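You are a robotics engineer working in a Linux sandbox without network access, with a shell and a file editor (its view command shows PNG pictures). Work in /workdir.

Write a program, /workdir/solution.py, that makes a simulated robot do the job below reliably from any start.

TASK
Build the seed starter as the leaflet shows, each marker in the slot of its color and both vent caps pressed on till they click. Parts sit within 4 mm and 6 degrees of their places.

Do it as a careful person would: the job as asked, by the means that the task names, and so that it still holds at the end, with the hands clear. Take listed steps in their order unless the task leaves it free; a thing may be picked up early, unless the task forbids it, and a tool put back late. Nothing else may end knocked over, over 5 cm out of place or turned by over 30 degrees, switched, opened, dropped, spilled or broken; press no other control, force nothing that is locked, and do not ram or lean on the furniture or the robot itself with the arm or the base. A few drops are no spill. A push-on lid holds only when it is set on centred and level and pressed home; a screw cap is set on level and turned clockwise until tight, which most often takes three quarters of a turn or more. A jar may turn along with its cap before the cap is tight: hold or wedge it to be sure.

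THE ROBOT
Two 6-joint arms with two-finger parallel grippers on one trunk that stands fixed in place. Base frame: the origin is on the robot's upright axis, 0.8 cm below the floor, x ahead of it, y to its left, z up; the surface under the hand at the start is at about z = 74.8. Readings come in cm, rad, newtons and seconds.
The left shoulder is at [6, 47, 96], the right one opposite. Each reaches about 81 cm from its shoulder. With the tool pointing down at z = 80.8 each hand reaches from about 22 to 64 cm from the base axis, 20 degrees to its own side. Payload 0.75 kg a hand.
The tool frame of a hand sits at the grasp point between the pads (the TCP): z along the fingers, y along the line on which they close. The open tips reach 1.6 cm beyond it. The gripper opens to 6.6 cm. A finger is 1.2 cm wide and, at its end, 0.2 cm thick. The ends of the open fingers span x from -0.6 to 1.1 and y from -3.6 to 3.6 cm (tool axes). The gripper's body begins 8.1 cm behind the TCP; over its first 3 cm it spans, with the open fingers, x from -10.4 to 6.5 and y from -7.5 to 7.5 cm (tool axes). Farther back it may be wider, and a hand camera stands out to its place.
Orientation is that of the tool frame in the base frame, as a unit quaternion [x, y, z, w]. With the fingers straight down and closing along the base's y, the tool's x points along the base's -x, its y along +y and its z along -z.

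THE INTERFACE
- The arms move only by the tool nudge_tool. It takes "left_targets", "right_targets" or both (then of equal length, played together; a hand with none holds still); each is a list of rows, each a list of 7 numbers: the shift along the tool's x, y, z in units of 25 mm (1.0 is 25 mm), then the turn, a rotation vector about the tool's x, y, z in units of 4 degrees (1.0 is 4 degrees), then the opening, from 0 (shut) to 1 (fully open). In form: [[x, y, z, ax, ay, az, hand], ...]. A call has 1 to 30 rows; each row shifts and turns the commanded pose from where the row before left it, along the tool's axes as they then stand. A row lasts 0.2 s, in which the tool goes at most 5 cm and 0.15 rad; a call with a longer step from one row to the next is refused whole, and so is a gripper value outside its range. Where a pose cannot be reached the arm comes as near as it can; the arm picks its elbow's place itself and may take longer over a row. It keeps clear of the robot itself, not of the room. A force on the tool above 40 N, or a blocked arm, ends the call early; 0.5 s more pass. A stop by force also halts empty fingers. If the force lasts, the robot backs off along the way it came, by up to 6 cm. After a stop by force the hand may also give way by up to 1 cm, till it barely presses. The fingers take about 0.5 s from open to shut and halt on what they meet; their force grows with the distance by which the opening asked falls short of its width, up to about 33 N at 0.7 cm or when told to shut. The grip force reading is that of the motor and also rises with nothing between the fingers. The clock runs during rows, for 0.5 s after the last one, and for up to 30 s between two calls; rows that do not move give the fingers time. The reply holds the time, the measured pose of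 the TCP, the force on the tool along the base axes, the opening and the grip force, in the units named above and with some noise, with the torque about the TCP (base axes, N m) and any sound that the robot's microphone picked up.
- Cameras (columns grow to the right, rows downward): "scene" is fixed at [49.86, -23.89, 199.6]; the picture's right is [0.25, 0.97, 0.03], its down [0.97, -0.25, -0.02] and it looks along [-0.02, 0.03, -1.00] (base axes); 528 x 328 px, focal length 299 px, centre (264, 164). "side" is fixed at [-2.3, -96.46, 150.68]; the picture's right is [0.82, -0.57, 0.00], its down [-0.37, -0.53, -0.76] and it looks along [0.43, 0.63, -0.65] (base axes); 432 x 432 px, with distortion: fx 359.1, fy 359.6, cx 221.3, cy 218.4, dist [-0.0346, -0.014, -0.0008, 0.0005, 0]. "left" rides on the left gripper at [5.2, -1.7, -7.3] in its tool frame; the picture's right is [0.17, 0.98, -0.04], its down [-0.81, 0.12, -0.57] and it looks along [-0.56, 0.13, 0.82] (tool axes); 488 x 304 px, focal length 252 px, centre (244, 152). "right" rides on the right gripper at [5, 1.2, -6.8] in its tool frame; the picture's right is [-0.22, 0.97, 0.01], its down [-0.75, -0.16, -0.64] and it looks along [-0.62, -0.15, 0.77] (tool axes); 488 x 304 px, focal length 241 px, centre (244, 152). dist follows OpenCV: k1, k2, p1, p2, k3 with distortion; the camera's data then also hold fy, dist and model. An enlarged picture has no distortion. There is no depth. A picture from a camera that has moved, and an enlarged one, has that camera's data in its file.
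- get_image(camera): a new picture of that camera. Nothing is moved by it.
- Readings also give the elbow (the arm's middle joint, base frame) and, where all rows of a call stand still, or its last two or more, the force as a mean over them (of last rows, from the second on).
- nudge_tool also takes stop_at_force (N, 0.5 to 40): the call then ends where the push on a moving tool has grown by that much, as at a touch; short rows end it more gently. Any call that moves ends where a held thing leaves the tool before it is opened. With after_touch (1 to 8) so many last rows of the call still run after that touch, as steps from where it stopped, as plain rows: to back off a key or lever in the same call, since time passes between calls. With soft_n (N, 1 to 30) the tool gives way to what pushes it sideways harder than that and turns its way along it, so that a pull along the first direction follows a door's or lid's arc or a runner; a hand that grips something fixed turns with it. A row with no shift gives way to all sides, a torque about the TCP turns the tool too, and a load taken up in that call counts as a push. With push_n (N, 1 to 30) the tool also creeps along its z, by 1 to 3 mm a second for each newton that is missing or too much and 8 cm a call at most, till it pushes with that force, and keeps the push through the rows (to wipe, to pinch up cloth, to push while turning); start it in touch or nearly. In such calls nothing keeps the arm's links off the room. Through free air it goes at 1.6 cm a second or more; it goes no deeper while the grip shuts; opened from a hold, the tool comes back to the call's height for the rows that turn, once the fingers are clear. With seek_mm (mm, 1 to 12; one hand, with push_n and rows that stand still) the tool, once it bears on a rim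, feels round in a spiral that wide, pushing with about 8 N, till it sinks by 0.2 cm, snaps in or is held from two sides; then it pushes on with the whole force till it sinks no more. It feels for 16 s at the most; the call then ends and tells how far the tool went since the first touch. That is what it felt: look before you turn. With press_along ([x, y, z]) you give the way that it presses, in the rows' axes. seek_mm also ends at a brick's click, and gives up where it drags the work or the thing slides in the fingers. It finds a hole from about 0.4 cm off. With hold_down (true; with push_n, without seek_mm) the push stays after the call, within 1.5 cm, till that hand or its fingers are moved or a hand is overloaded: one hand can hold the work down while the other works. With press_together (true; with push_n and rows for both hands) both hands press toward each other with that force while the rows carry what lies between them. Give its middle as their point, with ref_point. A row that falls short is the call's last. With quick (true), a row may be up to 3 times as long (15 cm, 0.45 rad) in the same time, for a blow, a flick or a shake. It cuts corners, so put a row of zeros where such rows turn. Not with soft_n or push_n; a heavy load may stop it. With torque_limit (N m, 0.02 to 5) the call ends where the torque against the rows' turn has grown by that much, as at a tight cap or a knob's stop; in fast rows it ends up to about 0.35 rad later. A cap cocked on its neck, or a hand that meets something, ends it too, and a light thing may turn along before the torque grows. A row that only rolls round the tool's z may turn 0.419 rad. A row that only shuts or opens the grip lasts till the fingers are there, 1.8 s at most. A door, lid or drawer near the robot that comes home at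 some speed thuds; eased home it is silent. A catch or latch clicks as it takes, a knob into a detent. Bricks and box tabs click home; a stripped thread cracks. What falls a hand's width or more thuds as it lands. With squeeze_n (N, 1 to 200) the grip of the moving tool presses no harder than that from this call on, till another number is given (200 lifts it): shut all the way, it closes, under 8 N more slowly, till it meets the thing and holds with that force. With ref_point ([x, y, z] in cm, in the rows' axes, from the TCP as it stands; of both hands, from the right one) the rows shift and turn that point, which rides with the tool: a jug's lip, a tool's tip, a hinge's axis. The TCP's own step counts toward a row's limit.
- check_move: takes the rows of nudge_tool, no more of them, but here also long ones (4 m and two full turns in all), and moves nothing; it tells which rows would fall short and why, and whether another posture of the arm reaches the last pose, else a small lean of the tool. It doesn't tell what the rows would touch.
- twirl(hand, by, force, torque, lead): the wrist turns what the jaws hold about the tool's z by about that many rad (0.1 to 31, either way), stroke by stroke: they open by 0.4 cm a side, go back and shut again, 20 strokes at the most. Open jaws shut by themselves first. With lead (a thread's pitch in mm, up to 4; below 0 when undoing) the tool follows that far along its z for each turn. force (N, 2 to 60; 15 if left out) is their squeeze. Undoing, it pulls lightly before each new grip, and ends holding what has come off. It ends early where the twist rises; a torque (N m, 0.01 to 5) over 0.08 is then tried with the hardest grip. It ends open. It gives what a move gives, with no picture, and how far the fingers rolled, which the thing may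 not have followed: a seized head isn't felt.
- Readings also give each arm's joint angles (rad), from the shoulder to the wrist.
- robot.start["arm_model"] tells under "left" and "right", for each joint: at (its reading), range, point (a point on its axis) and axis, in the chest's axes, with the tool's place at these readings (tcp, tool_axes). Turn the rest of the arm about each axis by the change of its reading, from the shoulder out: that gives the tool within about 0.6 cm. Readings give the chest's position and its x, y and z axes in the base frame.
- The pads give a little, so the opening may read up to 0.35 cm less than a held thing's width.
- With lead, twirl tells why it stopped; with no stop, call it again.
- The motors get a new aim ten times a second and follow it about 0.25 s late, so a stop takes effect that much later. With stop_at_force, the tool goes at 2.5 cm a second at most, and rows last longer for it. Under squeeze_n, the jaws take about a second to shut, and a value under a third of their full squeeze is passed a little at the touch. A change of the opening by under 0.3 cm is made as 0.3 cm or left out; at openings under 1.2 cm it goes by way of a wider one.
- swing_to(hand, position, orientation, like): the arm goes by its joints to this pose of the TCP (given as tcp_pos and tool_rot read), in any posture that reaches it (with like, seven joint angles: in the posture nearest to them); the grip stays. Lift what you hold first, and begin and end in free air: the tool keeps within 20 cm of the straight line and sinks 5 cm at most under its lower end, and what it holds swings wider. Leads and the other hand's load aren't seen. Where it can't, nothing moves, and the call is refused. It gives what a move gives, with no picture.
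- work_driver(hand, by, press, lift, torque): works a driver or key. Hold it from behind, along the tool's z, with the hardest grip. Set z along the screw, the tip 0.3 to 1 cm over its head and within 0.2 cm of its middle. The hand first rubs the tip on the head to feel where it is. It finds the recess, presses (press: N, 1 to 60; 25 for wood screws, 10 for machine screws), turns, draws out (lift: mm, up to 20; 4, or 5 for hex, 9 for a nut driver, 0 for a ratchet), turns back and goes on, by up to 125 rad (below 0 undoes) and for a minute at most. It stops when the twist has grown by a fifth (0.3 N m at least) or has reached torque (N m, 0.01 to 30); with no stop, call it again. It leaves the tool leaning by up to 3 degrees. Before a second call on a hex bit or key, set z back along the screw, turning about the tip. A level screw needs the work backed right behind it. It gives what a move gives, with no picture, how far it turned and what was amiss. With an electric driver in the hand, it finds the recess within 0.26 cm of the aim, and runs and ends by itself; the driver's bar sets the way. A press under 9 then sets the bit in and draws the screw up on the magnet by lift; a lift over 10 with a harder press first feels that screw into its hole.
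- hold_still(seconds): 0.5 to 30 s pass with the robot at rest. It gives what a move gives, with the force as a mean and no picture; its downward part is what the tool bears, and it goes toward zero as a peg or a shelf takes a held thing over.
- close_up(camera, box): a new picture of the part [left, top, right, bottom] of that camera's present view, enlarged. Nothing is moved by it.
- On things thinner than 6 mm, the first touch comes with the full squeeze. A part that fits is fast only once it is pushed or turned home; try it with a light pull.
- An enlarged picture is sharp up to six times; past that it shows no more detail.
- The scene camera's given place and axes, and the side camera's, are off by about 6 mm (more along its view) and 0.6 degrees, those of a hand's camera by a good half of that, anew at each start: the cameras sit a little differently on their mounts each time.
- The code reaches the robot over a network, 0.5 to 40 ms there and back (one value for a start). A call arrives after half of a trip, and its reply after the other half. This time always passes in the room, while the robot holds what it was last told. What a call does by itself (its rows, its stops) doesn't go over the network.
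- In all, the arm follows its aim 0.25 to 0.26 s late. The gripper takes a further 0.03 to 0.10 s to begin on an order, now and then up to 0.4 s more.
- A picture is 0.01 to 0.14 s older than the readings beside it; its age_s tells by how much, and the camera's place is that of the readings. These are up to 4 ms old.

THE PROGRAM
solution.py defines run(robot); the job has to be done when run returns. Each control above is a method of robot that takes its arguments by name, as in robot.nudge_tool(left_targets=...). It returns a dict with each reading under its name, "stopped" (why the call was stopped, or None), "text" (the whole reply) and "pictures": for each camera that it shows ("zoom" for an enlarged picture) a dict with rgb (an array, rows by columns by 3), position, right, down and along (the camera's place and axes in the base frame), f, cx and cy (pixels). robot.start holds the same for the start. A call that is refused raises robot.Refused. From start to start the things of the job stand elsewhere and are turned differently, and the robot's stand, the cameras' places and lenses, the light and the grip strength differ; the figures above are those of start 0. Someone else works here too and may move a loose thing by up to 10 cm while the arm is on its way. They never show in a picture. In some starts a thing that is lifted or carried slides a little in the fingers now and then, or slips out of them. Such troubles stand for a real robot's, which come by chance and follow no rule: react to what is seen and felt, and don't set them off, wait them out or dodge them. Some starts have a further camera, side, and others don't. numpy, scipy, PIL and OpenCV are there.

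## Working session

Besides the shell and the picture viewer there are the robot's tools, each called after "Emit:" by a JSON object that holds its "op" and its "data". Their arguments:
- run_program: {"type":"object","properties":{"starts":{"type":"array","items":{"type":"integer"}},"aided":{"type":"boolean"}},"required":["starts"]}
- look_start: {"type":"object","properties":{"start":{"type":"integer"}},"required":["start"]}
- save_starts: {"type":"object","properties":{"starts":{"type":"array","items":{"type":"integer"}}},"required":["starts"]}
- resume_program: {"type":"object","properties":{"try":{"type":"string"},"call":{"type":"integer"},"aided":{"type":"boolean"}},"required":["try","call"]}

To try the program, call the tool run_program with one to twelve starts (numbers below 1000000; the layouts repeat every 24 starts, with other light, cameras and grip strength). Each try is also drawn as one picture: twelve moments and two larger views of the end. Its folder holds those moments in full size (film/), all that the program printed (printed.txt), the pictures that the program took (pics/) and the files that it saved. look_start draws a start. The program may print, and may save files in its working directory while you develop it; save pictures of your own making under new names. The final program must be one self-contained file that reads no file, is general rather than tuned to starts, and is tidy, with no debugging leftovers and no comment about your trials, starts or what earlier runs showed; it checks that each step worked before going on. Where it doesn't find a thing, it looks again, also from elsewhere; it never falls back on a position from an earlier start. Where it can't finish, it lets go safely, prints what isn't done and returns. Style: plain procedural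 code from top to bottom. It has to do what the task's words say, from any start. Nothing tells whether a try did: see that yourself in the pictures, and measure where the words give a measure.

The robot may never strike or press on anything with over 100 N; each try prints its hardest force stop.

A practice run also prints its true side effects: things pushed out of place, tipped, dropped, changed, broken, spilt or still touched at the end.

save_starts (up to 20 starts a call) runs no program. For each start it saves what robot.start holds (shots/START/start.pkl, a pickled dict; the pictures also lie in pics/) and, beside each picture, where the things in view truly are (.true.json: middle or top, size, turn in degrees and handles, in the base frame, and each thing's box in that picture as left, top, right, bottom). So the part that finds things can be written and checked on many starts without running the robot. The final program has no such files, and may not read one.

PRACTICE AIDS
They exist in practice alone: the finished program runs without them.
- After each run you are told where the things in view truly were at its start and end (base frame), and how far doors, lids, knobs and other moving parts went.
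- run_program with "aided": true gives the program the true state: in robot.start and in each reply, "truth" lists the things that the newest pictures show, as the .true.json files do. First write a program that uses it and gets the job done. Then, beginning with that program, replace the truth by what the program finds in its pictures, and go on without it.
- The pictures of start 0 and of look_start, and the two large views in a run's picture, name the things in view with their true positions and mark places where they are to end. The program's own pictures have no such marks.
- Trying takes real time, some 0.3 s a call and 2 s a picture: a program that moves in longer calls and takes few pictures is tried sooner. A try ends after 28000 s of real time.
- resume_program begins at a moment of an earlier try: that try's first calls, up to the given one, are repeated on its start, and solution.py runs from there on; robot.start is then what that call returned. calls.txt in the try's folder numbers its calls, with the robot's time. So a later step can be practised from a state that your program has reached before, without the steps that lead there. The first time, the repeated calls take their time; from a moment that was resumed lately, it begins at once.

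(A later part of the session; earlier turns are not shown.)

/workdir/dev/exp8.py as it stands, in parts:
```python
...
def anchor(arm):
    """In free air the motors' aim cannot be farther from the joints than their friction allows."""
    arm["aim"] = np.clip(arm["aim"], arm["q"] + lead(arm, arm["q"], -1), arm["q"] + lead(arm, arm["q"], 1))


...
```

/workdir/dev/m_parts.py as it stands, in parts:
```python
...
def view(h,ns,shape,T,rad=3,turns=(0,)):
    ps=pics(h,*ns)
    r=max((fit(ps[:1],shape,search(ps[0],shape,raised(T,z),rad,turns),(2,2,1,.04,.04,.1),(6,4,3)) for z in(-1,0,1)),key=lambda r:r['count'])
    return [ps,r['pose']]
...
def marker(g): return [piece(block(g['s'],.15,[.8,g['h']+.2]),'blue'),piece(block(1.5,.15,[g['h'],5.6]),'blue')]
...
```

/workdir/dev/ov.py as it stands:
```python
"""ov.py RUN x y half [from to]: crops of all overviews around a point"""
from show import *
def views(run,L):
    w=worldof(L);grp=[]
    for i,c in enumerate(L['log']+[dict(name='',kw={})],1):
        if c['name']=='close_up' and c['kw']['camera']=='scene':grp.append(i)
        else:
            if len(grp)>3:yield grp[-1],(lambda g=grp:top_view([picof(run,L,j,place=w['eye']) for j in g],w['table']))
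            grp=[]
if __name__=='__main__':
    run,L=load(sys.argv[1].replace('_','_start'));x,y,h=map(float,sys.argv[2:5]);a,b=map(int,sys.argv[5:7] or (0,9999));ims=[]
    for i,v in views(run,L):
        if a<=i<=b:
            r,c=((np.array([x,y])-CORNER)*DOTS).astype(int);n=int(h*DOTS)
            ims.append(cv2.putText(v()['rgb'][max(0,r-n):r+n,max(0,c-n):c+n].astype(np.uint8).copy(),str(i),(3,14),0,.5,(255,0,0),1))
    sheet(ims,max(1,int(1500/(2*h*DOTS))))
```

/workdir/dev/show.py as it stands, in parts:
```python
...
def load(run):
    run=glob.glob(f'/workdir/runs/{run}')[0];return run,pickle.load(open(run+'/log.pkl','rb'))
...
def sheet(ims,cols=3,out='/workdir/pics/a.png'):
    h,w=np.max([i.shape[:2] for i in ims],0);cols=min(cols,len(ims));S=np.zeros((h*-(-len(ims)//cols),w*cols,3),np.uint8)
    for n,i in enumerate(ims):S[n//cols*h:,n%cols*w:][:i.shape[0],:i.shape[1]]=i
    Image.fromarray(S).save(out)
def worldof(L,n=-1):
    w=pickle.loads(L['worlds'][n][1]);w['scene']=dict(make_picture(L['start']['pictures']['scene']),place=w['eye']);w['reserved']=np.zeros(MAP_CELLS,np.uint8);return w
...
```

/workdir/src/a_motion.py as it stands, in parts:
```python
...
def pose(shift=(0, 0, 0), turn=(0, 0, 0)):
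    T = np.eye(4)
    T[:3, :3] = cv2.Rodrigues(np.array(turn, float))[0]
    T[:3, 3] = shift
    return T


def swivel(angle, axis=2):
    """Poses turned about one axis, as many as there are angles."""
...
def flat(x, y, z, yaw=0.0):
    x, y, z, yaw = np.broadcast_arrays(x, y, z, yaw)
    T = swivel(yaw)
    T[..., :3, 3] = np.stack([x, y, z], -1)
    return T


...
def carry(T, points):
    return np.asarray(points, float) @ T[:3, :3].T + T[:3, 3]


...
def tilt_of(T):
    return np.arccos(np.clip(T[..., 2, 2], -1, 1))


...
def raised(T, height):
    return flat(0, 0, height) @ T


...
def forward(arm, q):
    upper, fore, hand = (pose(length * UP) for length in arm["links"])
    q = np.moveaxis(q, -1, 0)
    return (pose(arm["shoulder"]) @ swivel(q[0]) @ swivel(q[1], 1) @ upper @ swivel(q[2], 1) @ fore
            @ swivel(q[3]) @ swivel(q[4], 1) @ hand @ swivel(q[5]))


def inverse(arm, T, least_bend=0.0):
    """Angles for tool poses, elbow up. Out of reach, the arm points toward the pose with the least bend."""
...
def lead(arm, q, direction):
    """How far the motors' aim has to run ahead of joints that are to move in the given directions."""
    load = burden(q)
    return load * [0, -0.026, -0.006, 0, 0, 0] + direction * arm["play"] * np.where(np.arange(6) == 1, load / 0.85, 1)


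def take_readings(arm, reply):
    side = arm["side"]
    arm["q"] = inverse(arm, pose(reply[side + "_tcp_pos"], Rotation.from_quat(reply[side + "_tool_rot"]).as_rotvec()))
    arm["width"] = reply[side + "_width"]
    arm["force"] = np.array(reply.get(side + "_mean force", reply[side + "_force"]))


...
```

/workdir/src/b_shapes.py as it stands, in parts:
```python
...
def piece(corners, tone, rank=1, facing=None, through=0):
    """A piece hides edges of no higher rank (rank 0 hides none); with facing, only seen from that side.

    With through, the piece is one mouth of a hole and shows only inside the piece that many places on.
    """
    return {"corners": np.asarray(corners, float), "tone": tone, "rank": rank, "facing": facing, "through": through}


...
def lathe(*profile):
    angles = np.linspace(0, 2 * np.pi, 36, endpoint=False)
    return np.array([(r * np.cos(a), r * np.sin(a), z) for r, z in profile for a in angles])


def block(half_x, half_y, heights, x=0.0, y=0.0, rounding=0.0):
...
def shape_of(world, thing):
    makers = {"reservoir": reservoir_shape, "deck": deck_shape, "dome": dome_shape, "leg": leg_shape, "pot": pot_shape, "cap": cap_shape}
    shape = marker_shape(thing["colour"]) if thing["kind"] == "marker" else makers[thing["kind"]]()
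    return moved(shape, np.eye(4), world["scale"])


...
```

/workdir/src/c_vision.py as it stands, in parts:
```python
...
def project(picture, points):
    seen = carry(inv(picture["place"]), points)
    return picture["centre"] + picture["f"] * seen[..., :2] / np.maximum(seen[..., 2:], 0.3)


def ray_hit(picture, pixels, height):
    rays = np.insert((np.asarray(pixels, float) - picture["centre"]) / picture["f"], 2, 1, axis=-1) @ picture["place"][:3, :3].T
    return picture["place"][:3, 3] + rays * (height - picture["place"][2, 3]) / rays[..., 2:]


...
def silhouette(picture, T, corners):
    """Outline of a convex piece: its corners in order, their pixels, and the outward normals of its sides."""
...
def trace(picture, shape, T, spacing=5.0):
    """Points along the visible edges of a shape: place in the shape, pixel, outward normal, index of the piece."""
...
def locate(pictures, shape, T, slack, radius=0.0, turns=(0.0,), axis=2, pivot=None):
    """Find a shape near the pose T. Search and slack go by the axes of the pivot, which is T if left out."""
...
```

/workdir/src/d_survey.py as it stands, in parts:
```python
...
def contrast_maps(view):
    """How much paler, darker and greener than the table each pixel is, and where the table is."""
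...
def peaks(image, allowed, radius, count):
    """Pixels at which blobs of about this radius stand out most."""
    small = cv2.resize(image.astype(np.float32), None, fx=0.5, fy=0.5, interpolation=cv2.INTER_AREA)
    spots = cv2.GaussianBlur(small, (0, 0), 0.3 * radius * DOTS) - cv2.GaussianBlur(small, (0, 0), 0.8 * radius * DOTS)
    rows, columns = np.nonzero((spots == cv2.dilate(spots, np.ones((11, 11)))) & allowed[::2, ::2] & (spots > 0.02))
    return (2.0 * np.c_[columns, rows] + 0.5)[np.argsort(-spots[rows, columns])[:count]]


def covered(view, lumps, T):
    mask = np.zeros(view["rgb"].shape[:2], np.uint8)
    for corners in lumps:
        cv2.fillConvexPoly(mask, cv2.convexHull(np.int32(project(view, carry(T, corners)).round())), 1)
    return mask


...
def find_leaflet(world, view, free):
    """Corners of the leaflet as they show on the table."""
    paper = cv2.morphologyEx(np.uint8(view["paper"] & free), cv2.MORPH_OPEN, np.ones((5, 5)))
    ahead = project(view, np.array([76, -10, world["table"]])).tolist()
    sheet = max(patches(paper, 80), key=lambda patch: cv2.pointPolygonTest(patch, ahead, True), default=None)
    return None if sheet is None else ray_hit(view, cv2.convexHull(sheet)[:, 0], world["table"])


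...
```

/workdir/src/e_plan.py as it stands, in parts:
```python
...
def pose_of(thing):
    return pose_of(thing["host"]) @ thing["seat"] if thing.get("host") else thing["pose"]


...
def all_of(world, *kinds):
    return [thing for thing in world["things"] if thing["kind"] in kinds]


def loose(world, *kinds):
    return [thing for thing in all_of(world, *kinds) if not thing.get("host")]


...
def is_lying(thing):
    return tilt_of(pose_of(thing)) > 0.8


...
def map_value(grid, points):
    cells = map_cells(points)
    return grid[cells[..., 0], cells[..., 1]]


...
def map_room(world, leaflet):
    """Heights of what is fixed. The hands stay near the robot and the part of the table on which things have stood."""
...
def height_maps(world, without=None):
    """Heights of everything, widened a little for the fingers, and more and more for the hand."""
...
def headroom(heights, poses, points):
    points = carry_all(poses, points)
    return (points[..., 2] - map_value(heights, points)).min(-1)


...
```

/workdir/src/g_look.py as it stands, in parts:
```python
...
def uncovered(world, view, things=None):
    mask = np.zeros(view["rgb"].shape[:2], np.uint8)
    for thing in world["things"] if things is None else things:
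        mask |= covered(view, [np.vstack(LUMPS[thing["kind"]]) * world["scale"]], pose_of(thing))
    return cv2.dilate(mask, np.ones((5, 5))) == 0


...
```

View /workdir/pics/a.png

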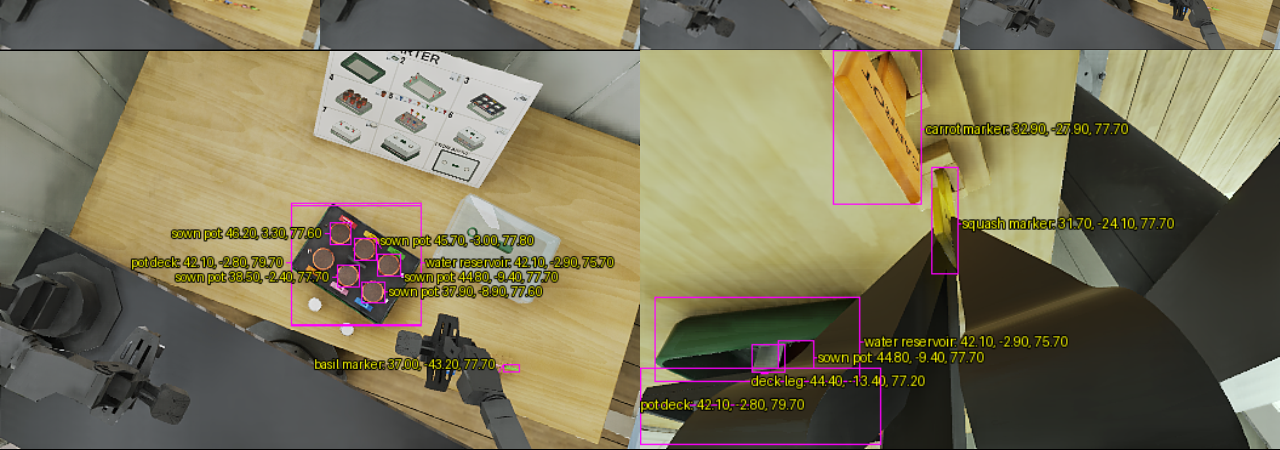

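```bash
cd /workdir && cat > solution.py <<'E'
def run(robot):
    def nd(rows,**k):return robot.nudge_tool(right_targets=rows,**k)
    o=.32
    def check():
        nd([[0,0,0,0,0,0,o]]*3+[[0,0,-.5,0,0,0,o]]*4+[[.5,.3,-.3,0,0,0,o]]*5+[[0,0,0,0,0,0,o]])
        r=robot.get_image(camera='right');print([(x['name'][:2],x['centre'][0],x.get('tilt')) for x in r['truth'] if 'marker' in x['name']])
        nd([[-.5,-.3,.3,0,0,0,o]]*5+[[0,0,0,0,0,0,o]]*2+[[0,0,.25,0,0,0,o]]*8+[[0,0,0,0,0,0,o]])
    check()
    for k in range(4):
        for j in range(10):
            nd([[0,0,0,0,0,0,0]]*4);nd([[0,0,0,0,0,0,o]]*3+[[0,.12*(-1)**j,0,0,0,0,o]])
        check()
E
```

```text
(no output)
```

Emit:
{"op": "resume_program", "data": {"try": "036_start69", "call": 425, "aided": true}}

```text
start 69: the program ran to its end; ended at 885 s after 95 calls; force stops 0; side effects: none; picture: runs/041_start69/film.png
truly, at the start (base frame, cm): water reservoir middle [44.8, -1.4, 75.7], turned -86.0 degrees; deck leg middle [57.1, -4.5, 76.8], turned -62.0 degrees; deck leg middle [34.1, -12.4, 76.8], turned -37.0 degrees; deck leg middle [32.2, -19.3, 76.8], turned 94.0 degrees; deck leg middle [44.4, -29.9, 76.8], turned 140.0 degrees; pot deck middle [52.9, 36.3, 75.6], turned 45.0 degrees; sown pot middle [28.3, 12.5, 77.3], turned 79.0 degrees; tomato marker middle [35.0, -35.5, 77.7], turned -74.0 degrees; sown pot middle [25.5, 33.8, 77.3], turned 89.0 degrees; squash marker middle [31.7, -24.1, 77.7], turned -74.0 degrees; sown pot middle [22.3, 42.8, 77.3], turned 61.0 degrees; basil marker middle [37.0, -43.2, 77.7], turned -74.0 degrees; sown pot middle [28.5, 20.7, 77.3], turned -94.0 degrees; carrot marker middle [32.8, -27.9, 77.7], turned -74.0 degrees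; sown pot middle [37.0, 21.6, 77.3], turned 110.0 degrees; radish marker middle [35.9, -39.4, 77.7], turned -74.0 degrees
truly, at the end (base frame, cm): water reservoir middle [42.1, -2.9, 75.7], turned -96.0 degrees; deck leg middle [44.4, -13.4, 77.2], turned 117.0 degrees; pot deck middle [42.1, -2.8, 79.7], turned -96.0 degrees; sown pot middle [44.8, -9.4, 77.7], turned 41.0 degrees; sown pot middle [45.7, -3.0, 77.8], turned -172.0 degrees; squash marker middle [31.3, -23.5, 77.7], turned -73.0 degrees; sown pot middle [38.5, -2.4, 77.7], turned -108.0 degrees; basil marker middle [36.7, -42.6, 77.7], turned -73.0 degrees; sown pot middle [46.2, 3.3, 77.6], turned -101.0 degrees; carrot marker middle [32.4, -27.3, 77.7], turned -73.0 degrees; sown pot middle [37.9, -8.9, 77.6], turned 57.0 degrees; radish marker middle [35.6, -38.7, 77.7], turned -74.0 degrees; sown pot middle [39.4, 4.0, 77.6], turned -96.0 degrees; aster marker middle [29.8, -32.7, 74.9], turned -72.0 degrees; humidity dome middle [59.5, -29.6, 78.8], turned 90.0 degrees; vent cap middle [28.0, -7.9, 75.0], turned -142.0 degrees
[('sq', 31.8, 6), ('ba', 37.0, 3), ('ca', 32.9, 3), ('ra', 35.9, 3), ('as', 31.8, 117)]
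[('sq', 31.4, 8), ('ba', 36.7, 8), ('ca', 32.5, 8), ('ra', 35.8, 0), ('as', 31.3, 116)]
[('sq', 31.3, 8), ('ba', 36.9, 8), ('ca', 32.0, 6), ('ra', 35.3, 8), ('as', 30.8, 113)]
[('sq', 31.2, 4), ('ba', 36.8, 0), ('ca', 32.4, 8), ('ra', 35.9, 8), ('as', 29.9, 100)]
[('sq', 31.3, 8), ('ba', 36.7, 0), ('ca', 32.4, 8), ('ra', 35.6, 0), ('as', 29.8, 99)]
```

```bash
cd /workdir && cp -r src bak/src9 && ./ed <<'E'
ed('a', '''    arm["width"] = reply[side + "_width"]
''', '''    arm["width"], arm["joints"] = reply[side + "_width"], reply[side + "_joint angles"]
''', '''def send(arm, aims, **options):''', '''def anchor(arm):
    """Give the motors their aim outright, where it is no longer known from the steps so far."""
    T = forward(arm, arm["aim"])
    try:
        take_readings(arm, arm["robot"].swing_to(hand=arm["side"], position=T[:3, 3].tolist(),
                                                 orientation=Rotation.from_matrix(T[:3, :3]).as_quat().tolist(), like=arm["joints"]))
    except arm["robot"].Refused:
        arm["aim"] = inverse(arm, raised(T, -1))


def send(arm, aims, **options):''', '''lead(arm, arm["q"], 0), 0
            return False''', '''lead(arm, arm["q"], 0), 0
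            if "now the measured one" not in reply["text"]:
                anchor(arm)
            return False''')
E
./mk; cat > dev/paints.py <<'E'
from ov import *
np.set_printoptions(precision=2,suppress=True,linewidth=170)
def wat(L,i):
    n=max(k for k,(c,_) in enumerate(L['worlds']) if c<=i);return worldof(L,n)
if __name__=='__main__':
  for r in sys.argv[1:]:
    run,L=load(r.replace('_','_start'));i,v=list(views(run,L))[1];v=v();w=wat(L,i+12);contrast_maps(v)
    med=lambda m:np.median(v['hue'][m>0],axis=0);s=w['scale'];d=all_of(w,'deck')[0]
    o={c:med(covered(v,[block(2,.4,[.5],x,y)*s],pose_of(d))&~covered(v,[block(1.1,.6,[.5,1.7],x,y)*s],pose_of(d))) for c,(x,y) in zip(COLOURS,SLOTS)}
    P=all_of(w,'pot');o['soil']=med(sum(covered(v,[lathe((1.9,5.65))*s],pose_of(p)) for p in P))
    o['clay']=med(sum(covered(v,[lathe((1.7,0),(2.4,6.2))*s],pose_of(p))&~covered(v,[lathe((2.4,6.2))*s],pose_of(p)) for p in P))
    o['wood']=med(v['plain'])
    print(r,*[k[:2]+str(x).replace('0.','.').replace('  ',' ') for k,x in o.items()])
E
python3 dev/paints.py 036_69 036_70 036_71 036_72 036_73 036_75 035_60 034_55
```

```text
036_69 re[.82 .26 2.18] ye[.07 .7 2.28] li[-.51 .35 2.17] or[.27 .5 2.28] pi[ .14 -.02 2.41] bl[-.45 -.38 2.28] so[.16 .17 2.08] cl[.6 .54 2.03] wo[.09 .32 2.31]
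036_70 re[.7 .2 2.1] ye[.12 .63 2.17] li[-.45 .19 2.03] or[.42 .55 2.17] pi[ .27 -.04 2.32] bl[-.5 -.56 2.14] so[.14 .12 1.97] cl[.47 .37 2.06] wo[.15 .25 2.22]
036_71 re[.88 .44 2.14] ye[.08 .77 2.29] li[-.49 .3  2.21] or[.35 .65 2.24] pi[ .21 -.01 2.41] bl[-.29 -.39 2.3 ] so[.21 .18 2.09] cl[.69 .76 1.98] wo[.12 .31 2.33]
036_72 re[.66 .26 2.16] ye[.08 .48 2.3 ] li[-.36 .17 2.2 ] or[.35 .49 2.22] pi[ .21 -.01 2.37] bl[-.29 -.37 2.25] so[.18 .13 2.01] cl[.56 .51 2.09] wo[.14 .23 2.22]
036_73 re[.91 .45 2.06] ye[.08 .93 2.19] li[-.56 .31 2.12] or[.34 .58 2.2 ] pi[ .19 -.01 2.37] bl[-.32 -.4  2.24] so[.15 .21 1.99] cl[.62 .89 1.91] wo[.1 .44 2.25]
036_75 re[.54 .21 2.29] ye[.11 .52 2.37] li[-.38 .26 2.26] or[.33 .59 2.3 ] pi[.2 .04 2.45] bl[-.4 -.35 2.29] so[.19 .18 2.12] cl[.46 .56 2.21] wo[.1 .29 2.28]
035_60 re[.76 .24 2.16] ye[.1 .69 2.29] li[-.49 .25 2.19] or[.39 .5 2.26] pi[ .23 -.01 2.4 ] bl[-.41 -.43 2.25] so[.16 .16 2.06] cl[.66 .64 2.03] wo[.19 .28 2.34]
034_55 re[.59 .17 2.23] ye[.03 .5 2.32] li[-.5  .17 2.2 ] or[.35 .52 2.22] pi[ .19 -.05 2.39] bl[-.5 -.53 2.21] so[.11 .1 1.99] cl[.57 .62 1.93] wo[.11 .29 2.26]
```

```bash
cd /workdir && ./ed <<'E'
ed('a', '''from scipy.optimize''', '''from scipy.ndimage import gaussian_filter
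from scipy.optimize''')
ed('d', '''def find_small(''', '''def colour_bins(view):
    return tuple(np.moveaxis(((view["hue"] - (-1.2, -1.2, 0.6)) * 25).clip(0, 59).astype(int), -1, 0))


def learn_paints(world, view):
    """Learn from the pots and the deck's slots how likely a pixel of each colour is to show clay, soil or a marker."""
    def area(kind, corners):
        return np.any([covered(view, [corners * world["scale"]], pose_of(thing)) for thing in all_of(world, kind)], axis=0)

    masks = {colour: area("deck", block(2.05, 0.45, [0.5], x, y)) & ~area("deck", block(0.8, 0.35, [1.68], x, y)) for colour, (x, y) in zip(COLOURS, SLOTS)}
    masks["soil"] = area("pot", lathe((2.0, 5.65)))
    masks["clay"] = area("pot", lathe((1.7, 0), (2.45, 6.2))) & ~area("pot", lathe((2.35, 6.2)))
    masks["other"] = view["table"] & ~area("pot", lathe((2.1, 0), (2.8, 6.2))) & ~area("deck", block(9.5, 8.2, [0.5, 1.7]))
    counts, bins = np.zeros((len(masks), 60, 60, 60), np.float32), colour_bins(view)
    for table, mask in zip(counts, masks.values()):
        np.add.at(table, tuple(index[mask] for index in bins), 1 / (1 + np.sum(mask)))
    density = gaussian_filter(counts, (0, 1.4, 1.4, 1.6))
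    world["paints"] = dict(zip(masks, density / (density.sum(0) + 1e-6)))


def find_small(''')
E
./mk; cat > dev/paints2.py <<'E'
from paints import *
ims=[]
for a in sys.argv[1:]:
    r,i,x,y=a.split(',');run,L=load(r.replace('_','_start'));V=list(views(run,L));j,v=V[1];v=v();w=wat(L,j+12);contrast_maps(v);learn_paints(w,v)
    v=[f for j,f in V if j>=int(i)][0]();b=colour_bins(v);P=np.stack([t[b] for t in w['paints'].values()],-1)
    im=(P@np.array([(255,0,0),(255,255,0),(0,255,0),(255,150,0),(255,150,255),(0,80,255),(0,200,200),(255,255,255),(0,0,0)])).astype(np.uint8)
    r,c=((np.array([x,y],float)-CORNER)*DOTS).astype(int);n=140;s=np.s_[max(0,r-n):r+n,max(0,c-n):c+n]
    ims+=[np.vstack([v['rgb'][s].astype(np.uint8),im[s]])]
sheet(ims,5)
E
grep -H "SURVEY.* z[0-9]\|SURVEY.*pot([0-9,-]* lying" runs/0[23]*/trace.txt | cut -c6-110 | grep pot; python3 dev/paints2.py 036_75,334,38,8 036_75,369,38,8 036_75,482,38,8 036_73,541,43,-34 036_69,538,33,-31
```

```text
027_start6/trace.txt:575 SURVEY 22 pot(28,19 lying)
027_start6/trace.txt:593 SURVEY 22 pot(29,18 lying)
031_start19/trace.txt:460 SURVEY 22 pot(59,-3 lying)
032_start18/trace.txt:318 SURVEY 22 pot(49,-4) pot z0.5 t0.00
034_start57/trace.txt:303 SURVEY 22 pot z0.5 t0.00
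035_start61/trace.txt:355 SURVEY 22 pot(32,-12) pot z0.5 t0.00
035_start65/trace.txt:99 SURVEY 22 pot(32,4 lying)
036_start71/trace.txt:360 SURVEY 22 leg(39,-13) pot(41,-3) pot z0.5 t0.00
036_start75/trace.txt:369 SURVEY 22 pot(38,14 lying) pot z8.3 t1.50
036_start75/trace.txt:482 SURVEY 21 pot(37,7 lying) pot z7.4 t1.36
036_start75/trace.txt:671 SURVEY 21 pot(41,5) pot(48,7 lying) pot z0.5 t0.00 pot z6.0 t1.40
036_start75/trace.txt:684 SURVEY 20 pot z0.5 t0.00
```

View /workdir/pics/a.png

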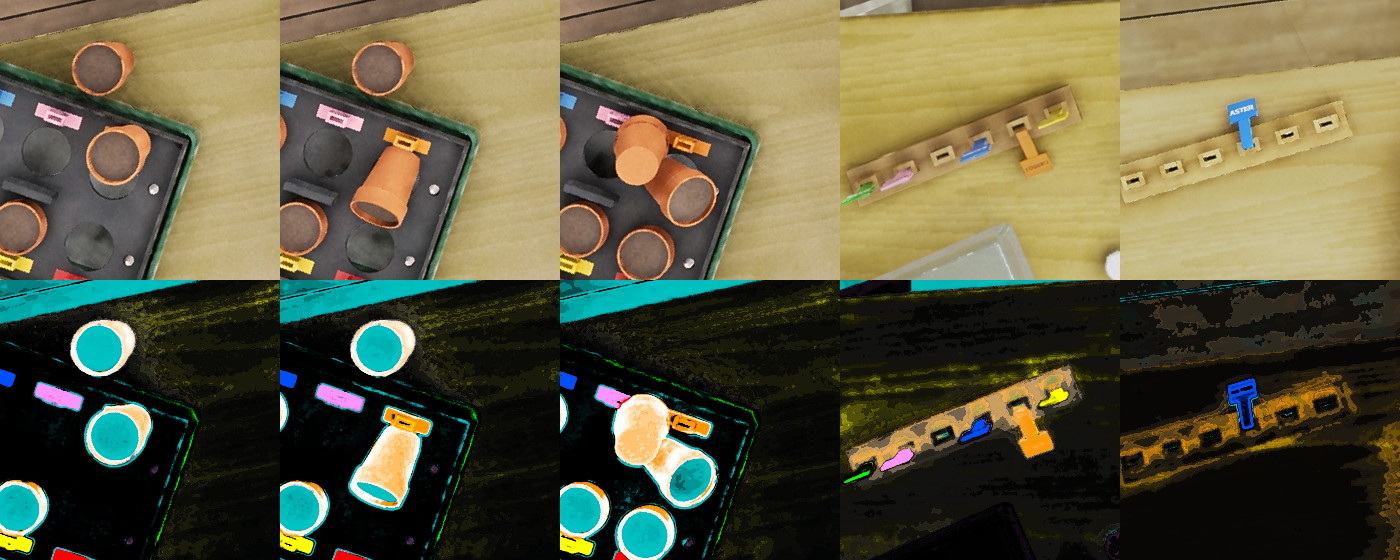

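```bash
cd /workdir && ./ed <<'E'
ed('b', '''piece(lathe((2.33, 5.65)), "dark", 2, through=1), piece(lathe((2.33, 6.2)), "dark", 2, through=-1)]''', '''piece(lathe((2.33, 5.65)), "dark", 2, UP, 1), piece(lathe((2.33, 6.2)), "dark", 2, UP, -1)]''',
'''SLANTS = {"pot": [pose((-3.3 * np.sin(tilt), 0, tilt - 0.5), (0, tilt, 0)) for tilt in (0.35, 0.7, 1.05)]}
''', '',
'''    "cap": [np.eye(4)],
''', '''    "marker": [np.eye(4), pose((0, 2.8, 0.15), (np.pi / 2, 0, 0))],
    "cap": [np.eye(4)],
''',
'''[block(12.8, 2.2, [0, 0.8]), block(11.8, 0.8, [0, 2.3])]''', '''[block(12.8, 2.2, [0, 0.8])] + [block(1.3, 0.7, [0, 2.3], x * RACK_PITCH) for x in np.arange(-2.5, 3)]''')
ed('c', '''    outlines = [silhouette(picture, T, part["corners"]) for part in shape]
    eye = carry(inv(T), picture["place"][:3, 3])
''', '''    eye = carry(inv(T), picture["place"][:3, 3])
    outlines = [silhouette(picture, T, part["corners"]) if part["facing"] is None or (eye - part["corners"][0]) @ part["facing"] > 0 else None
                for part in shape]
''', '''                if other["facing"] is None or (eye - other["corners"][0]) @ other["facing"] > 0:
                    keep &= outside''', '''                keep &= outside''')
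ed('d', '''    masks["other"] =''', '''    masks["rack"] = area("rack", LUMPS["rack"][0]) & ~area("marker", block(1.7, 0.9, [2, 5.6]))
    masks["other"] =''',
'''    density = gaussian_filter(counts, (0, 1.4, 1.4, 1.6))
''', '''    counts[-1] *= 3
    density = gaussian_filter(counts, (0, 1.2, 1.2, 1.5)) + 0.2 * gaussian_filter(counts, (0, 3, 3, 3))
''',
'''def find_small(''', '''def best_cover(view, evidence, shape, poses, point):
    """Among poses about a point, the one whose picture covers the evidence best when shifted a little, and how well."""
    pixel, best = project(view, point), (0.0, poses[0], 0.0)
    crops = [cv2.getRectSubPix(image, (151, 151), pixel.tolist()) for image in evidence]
    stencil = dict(view, centre=view["centre"] - pixel + 50, rgb=view["rgb"][:101, :101])
    for T in poses:
        body = covered(stencil, [part["corners"] for part in shape], T)
        layers = [(crops[0], body), (-np.max(crops, 0).clip(0), cv2.dilate(body, np.ones((11, 11))) - cv2.dilate(body, np.ones((3, 3))))]
        if len(crops) > 1 and carry(inv(T), view["place"][:3, 3])[2] > 6:
            layers.append((crops[1] - crops[0], covered(stencil, [shape[2]["corners"]], T) & covered(stencil, [shape[3]["corners"]], T)))
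        _, total, _, at = cv2.minMaxLoc(sum(cv2.matchTemplate(crop, np.float32(mask), cv2.TM_CCORR) for crop, mask in layers))
        if total > best[0]:
            best = total, pose(ray_hit(view, pixel + at - 25, point[2]) - point) @ T, total / body.sum()
    return best[1:]


def come_to_rest(view, heights, points, poses):
    """Let a part sink along the line of sight in each of these poses till it touches something. Gives the one that sinks deepest."""
    ray = view["place"][:3, 3] - poses[0, :3, 3]
    falls = flat(*np.outer(ray / ray[2], np.arange(8, -16, -0.05)))[:, None] @ poses
    depths = (headroom(heights, falls, points) < 0).argmax(0)
    return falls[depths.max() - 1, depths.argmax()]


def find_by_paint(world, view, free, thing):
    """Look for pots, or for a marker that is not upright, by the pixels of their colours. They may rest anyhow and on anything."""
    shape, bins, heights = shape_of(world, thing), colour_bins(view), height_maps(world, thing)[0]
    potted, middle = thing["kind"] == "pot", pose(3.4 * world["scale"] * UP)
    evidence = [np.float32(free) * (2 * sum(world["paints"][name][bins] for name in names) - 1)
                for names in ([("clay", "orange"), ("soil",)] if potted else [(thing["colour"],)])]
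    turns = swivel(np.arange(0, 6.2, 0.21 if potted else 0.1))[:, None] @ swivel(np.arange(0, 3.2, 0.24) if potted else [np.pi / 2], 0)
    points = lathe(*np.linspace((1.7, 0), (2.35, 6.2), 6)) if potted else np.vstack([block(0.4, 0.15, np.arange(0.2, 5.6, 0.4)), block(1.3, 0.15, [3.6, 5.4])])
    rocks = [pose(turn=(pitch, 0, roll)) for pitch in (0, 0.16, -0.16, 0.32, -0.32, 0.48, -0.48) for roll in (0, 0.3, -0.3)]
    finds = []
    for pixel in peaks(np.max(evidence, 0).clip(0), free, 2.5 if potted else 1.5, 4):
        point = ray_hit(view, pixel, min(map_value(heights, ray_hit(view, pixel, world["table"] + 5)), world["table"] + 7) + 2.4 * potted)
        T, score = best_cover(view, evidence, shape, pose(point) @ turns.reshape(-1, 4, 4) @ inv(middle), point)
        if score > 0.35:
            T = locate([view], shape, T, (0.2, 0.2, 0.01, *[0.08 if potted else 0.002] * 2, 0.08), pivot=pose((T @ middle)[:3, 3]))["pose"]
            T = come_to_rest(view, heights, points * world["scale"], T @ middle @ np.array(rocks[:1] if potted else rocks) @ inv(middle))
            evidence = [image * (1 - covered(view, [part["corners"] for part in shape], T)) for image in evidence]
            finds.append(dict(thing, pose=T, score=score, fallen=True, host=None))
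    return finds


def find_small(''',
('''            shape, slants = shape_of''', '''                rest, lying ='''), '''            shape = shape_of(world, {"kind": kind})
            for rest in RESTS[kind]:
''', '''(1, 1, *((1.5, 0.15, 0.15) if slants else (0.05, 0.002, 0.002)), 9 if''', '''(1, 1, 0.05, 0.002, 0.002, 9 if''')
E
./mk; cat > dev/paints3.py <<'E'
from paints import *
import time
ims=[]
for a in sys.argv[1:]:
    r,i,x,y=a.split(',');run,L=load(r.replace('_','_start'));V=list(views(run,L));j,v=V[1];v=v();w=wat(L,j+12);contrast_maps(v);learn_paints(w,v);P=w['paints']
    j,v=[(j,f) for j,f in V if j>=int(i)][0];v=v();contrast_maps(v);w=wat(L,j);w['paints']=P;map_room(w,None)
    w['things']=[t for t in w['things'] if not(t['kind']=='pot' and (t.get('fallen') or is_lying(t)))]
    w0=wat(L,V[1][0]+12);w['things']=[t for t in w['things'] if t['kind']!='rack']+all_of(w0,'rack')
    free=v['table'].copy();leaf=find_leaflet(w,v,free&uncovered(w,v));free&=covered(v,[leaf],np.eye(4))==0
    free&=(cv2.blur(np.float32(v["plain"]),(121,121))>.2)|~uncovered(w,v)
    t0=time.time();F=find_by_paint(w,v,free&uncovered(w,v,all_of(w,'pot')),dict(kind='pot'))
    for m in all_of(w,'marker'):F+=find_by_paint(w,v,free&uncovered(w,v,loose(w,'pot')+F),m)
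    print(r,j,'%.0fs'%(time.time()-t0),*['| %s %.2f %s t%.2f'%(f.get('colour','pot'),f['score'],carry(f['pose'],2.8*UP*w['scale']).round(1),tilt_of(f['pose'])) for f in F])
    im=v['rgb'].astype(np.uint8)
    for f in F:
        for q in trace(v,shape_of(w,f),f['pose'],3)[1]:im[int(q[1]+.5),int(q[0]+.5)]=(255,0,255)
    if x=='':x,y=F[0]['pose'][:2,3] if F else (45,0)
    r,c=((np.array([x,y],float)-CORNER)*DOTS).astype(int);n=120;ims.append(im[max(0,r-n):r+n,max(0,c-n):c+n])
sheet(ims,6)
E
python3 dev/paints3.py 036_75,334,38,8 036_75,369,38,8 036_75,482,38,8 036_75,671,42,5 036_73,541,43,-34 036_69,538,33,-31 035_65,99,, 031_19,460,, 035_60,600,, 034_55,800,, 036_71,360,, 036_72,365,, 
```

```text
036_75 334 5s | pot 0.50 [37.2  8.6 83.1] t0.02
036_75 369 5s | pot 0.76 [40.4  7.1 82.2] t0.90
036_75 482 5s | pot 0.73 [38.1  5.7 83. ] t2.19
036_75 671 5s | pot 0.85 [32.5  7.7 77.6] t3.13 | pot 0.76 [39.2 -2.6 82.7] t2.00
036_73 541 5s
036_69 538 5s | blue 0.39 [ 31.6 -32.3  75.6] t2.05
035_65 99 5s | pot 0.72 [30.  5. 76.] t1.68 | yellow 0.50 [ 90.2 -31.1  79.8] t2.04
031_19 460 5s | pot 0.79 [60.3 -5.5 77.6] t1.98
035_60 601 5s | yellow 0.87 [ 39.9 -16.4  74.2] t1.57
034_55 802 4s | pink 0.63 [58.1 -3.5 73.7] t1.57
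036_71 360 5s | pot 0.45 [40.6 -4.  81.8] t0.25
036_72 372 5s
```

View /workdir/pics/a.png

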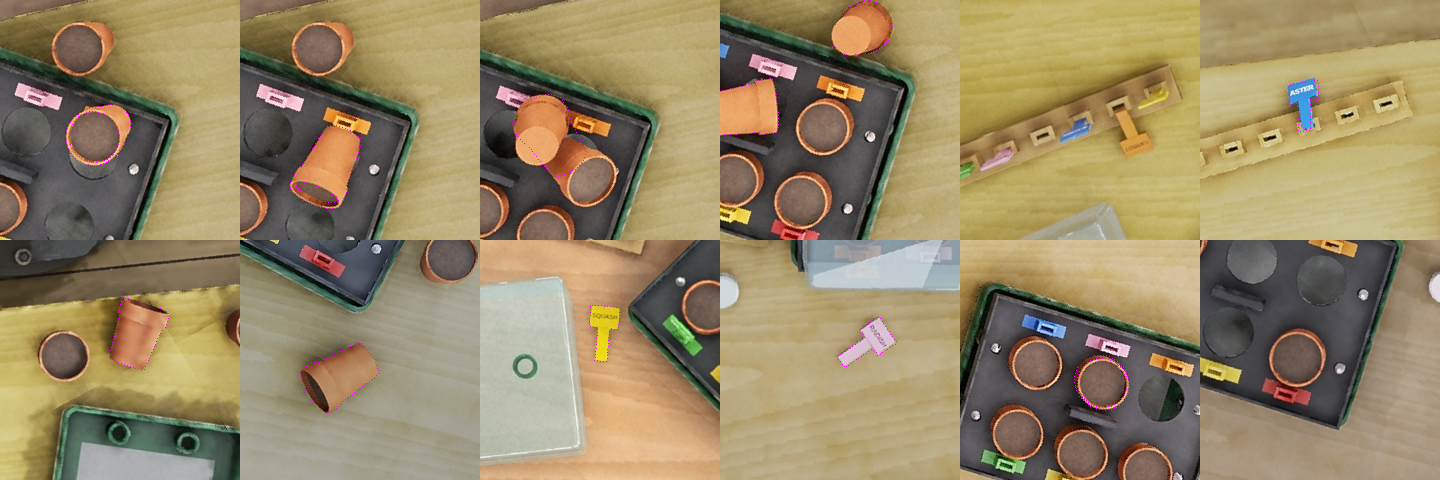

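```bash
cd /workdir && ./ed <<'E'
ed('b', '''(0, np.pi / 2 - 0.135, 0))],''', '''(0, np.pi / 2 - 0.135, 0))],''')
ed('d', '''    counts[-1] *= 3
''', '''    counts[-1] *= 3
    counts[-4] += np.mean([np.roll(counts[-4], -shade, -1) for shade in range(12)], axis=0)
''', ('def find_by_paint', 'def find_small('), '''def find_by_paint(world, view, free, thing):
    """Look for pots, or for a marker that is not upright, by the pixels of their colours. They may rest anyhow and on anything."""
    shape, bins, heights = shape_of(world, thing), colour_bins(view), height_maps(world, thing)[0]
    potted, middle = thing["kind"] == "pot", pose(3.4 * world["scale"] * UP)
    shares = [sum(world["paints"][name][bins] for name in names) for names in ([("clay", "orange"), ("soil",)] if potted else [(thing["colour"],)])]
    evidence = [np.float32(free) * (3 * cv2.morphologyEx(share, cv2.MORPH_CLOSE, np.ones((5, 5))) - 1).clip(-1, 1) for share in shares]
    turns = swivel(np.arange(0, 6.2, 0.21 if potted else 0.1))[:, None] @ swivel(np.arange(0, 3.2, 0.24) if potted else [np.pi / 2], 0)
    points = lathe(*np.linspace((1.7, 0), (2.35, 6.2), 6)) if potted else np.vstack([block(0.4, 0.15, np.arange(0.2, 5.6, 0.4)), block(1.3, 0.15, [3.6, 5.4])])
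    rocks = middle @ [pose(turn=(pitch, 0, roll)) for roll in (0, 0.3, -0.3) for pitch in (0, 0.16, -0.16, 0.32, -0.32, 0.48, -0.48)] @ inv(middle)
    slack, finds = (0.2, 0.2, 0.01, *[0.06 if potted else 0.002] * 2, 0.08), []
    for pixel in peaks(np.max(evidence, 0).clip(0), free, 2.5 if potted else 1.5, 4):
        point = ray_hit(view, pixel, min(map_value(heights, ray_hit(view, pixel, world["table"] + 5)), world["table"] + 7) + 2.4 * potted)
        T, score = best_cover(view, evidence, shape, pose(point) @ turns.reshape(-1, 4, 4) @ inv(middle), point)
        if score > 0.35 and map_value(world["room"], point) < world["table"] + 5:
            found = max((locate([view], shape, T @ rock, slack, pivot=pose((T @ middle)[:3, 3])) for rock in rocks[:7 if potted else 1]), key=merit)
            T = come_to_rest(view, heights, points * world["scale"], found["pose"] @ rocks[:1 if potted else None])
            evidence = [image * (1 - covered(view, [part["corners"] for part in shape], T)) for image in evidence]
            finds.append(dict(thing, pose=T, score=(score + found["share"]) / 2, fallen=True, host=None))
    return [found for found in finds if found["score"] > 0.55]


''')
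E
./mk; python3 dev/paints3.py 036_75,334,38,8 036_75,369,38,8 036_75,482,38,8 036_75,671,42,0 036_73,541,43,-34 036_69,538,33,-31 035_65,99,, 031_19,460,, 035_60,600,, 034_55,800,, 036_71,360,, 036_72,365,, 
```

```text
036_75 334 5s | pot 0.87 [37.1  8.5 83.1] t0.02
036_75 369 6s | pot 0.87 [40.4  7.1 82.2] t0.90
036_75 482 6s | pot 0.57 [38.4  5.6 82.3] t1.85
036_75 671 6s | pot 0.83 [39.2 -2.6 82.7] t2.00 | pot 0.94 [32.5  7.7 77.6] t3.13 | pot 0.60 [39.3  6.5 82.9] t0.22
036_73 541 6s | orange 0.79 [ 43.7 -28.9  75.5] t2.05
036_69 538 5s | blue 0.70 [ 31.6 -32.3  75.6] t2.05
035_65 99 6s | pot 0.87 [30.   5.1 75.3] t1.45
031_19 460 6s | pot 0.94 [60.2 -5.3 76.1] t1.44
035_60 601 5s | yellow 0.97 [ 39.9 -16.4  74.2] t1.57
034_55 802 4s | pink 0.77 [58.1 -3.5 73.7] t1.57
036_71 360 6s | pot 0.63 [40.5 -3.9 81.8] t0.30
036_72 372 6s
```

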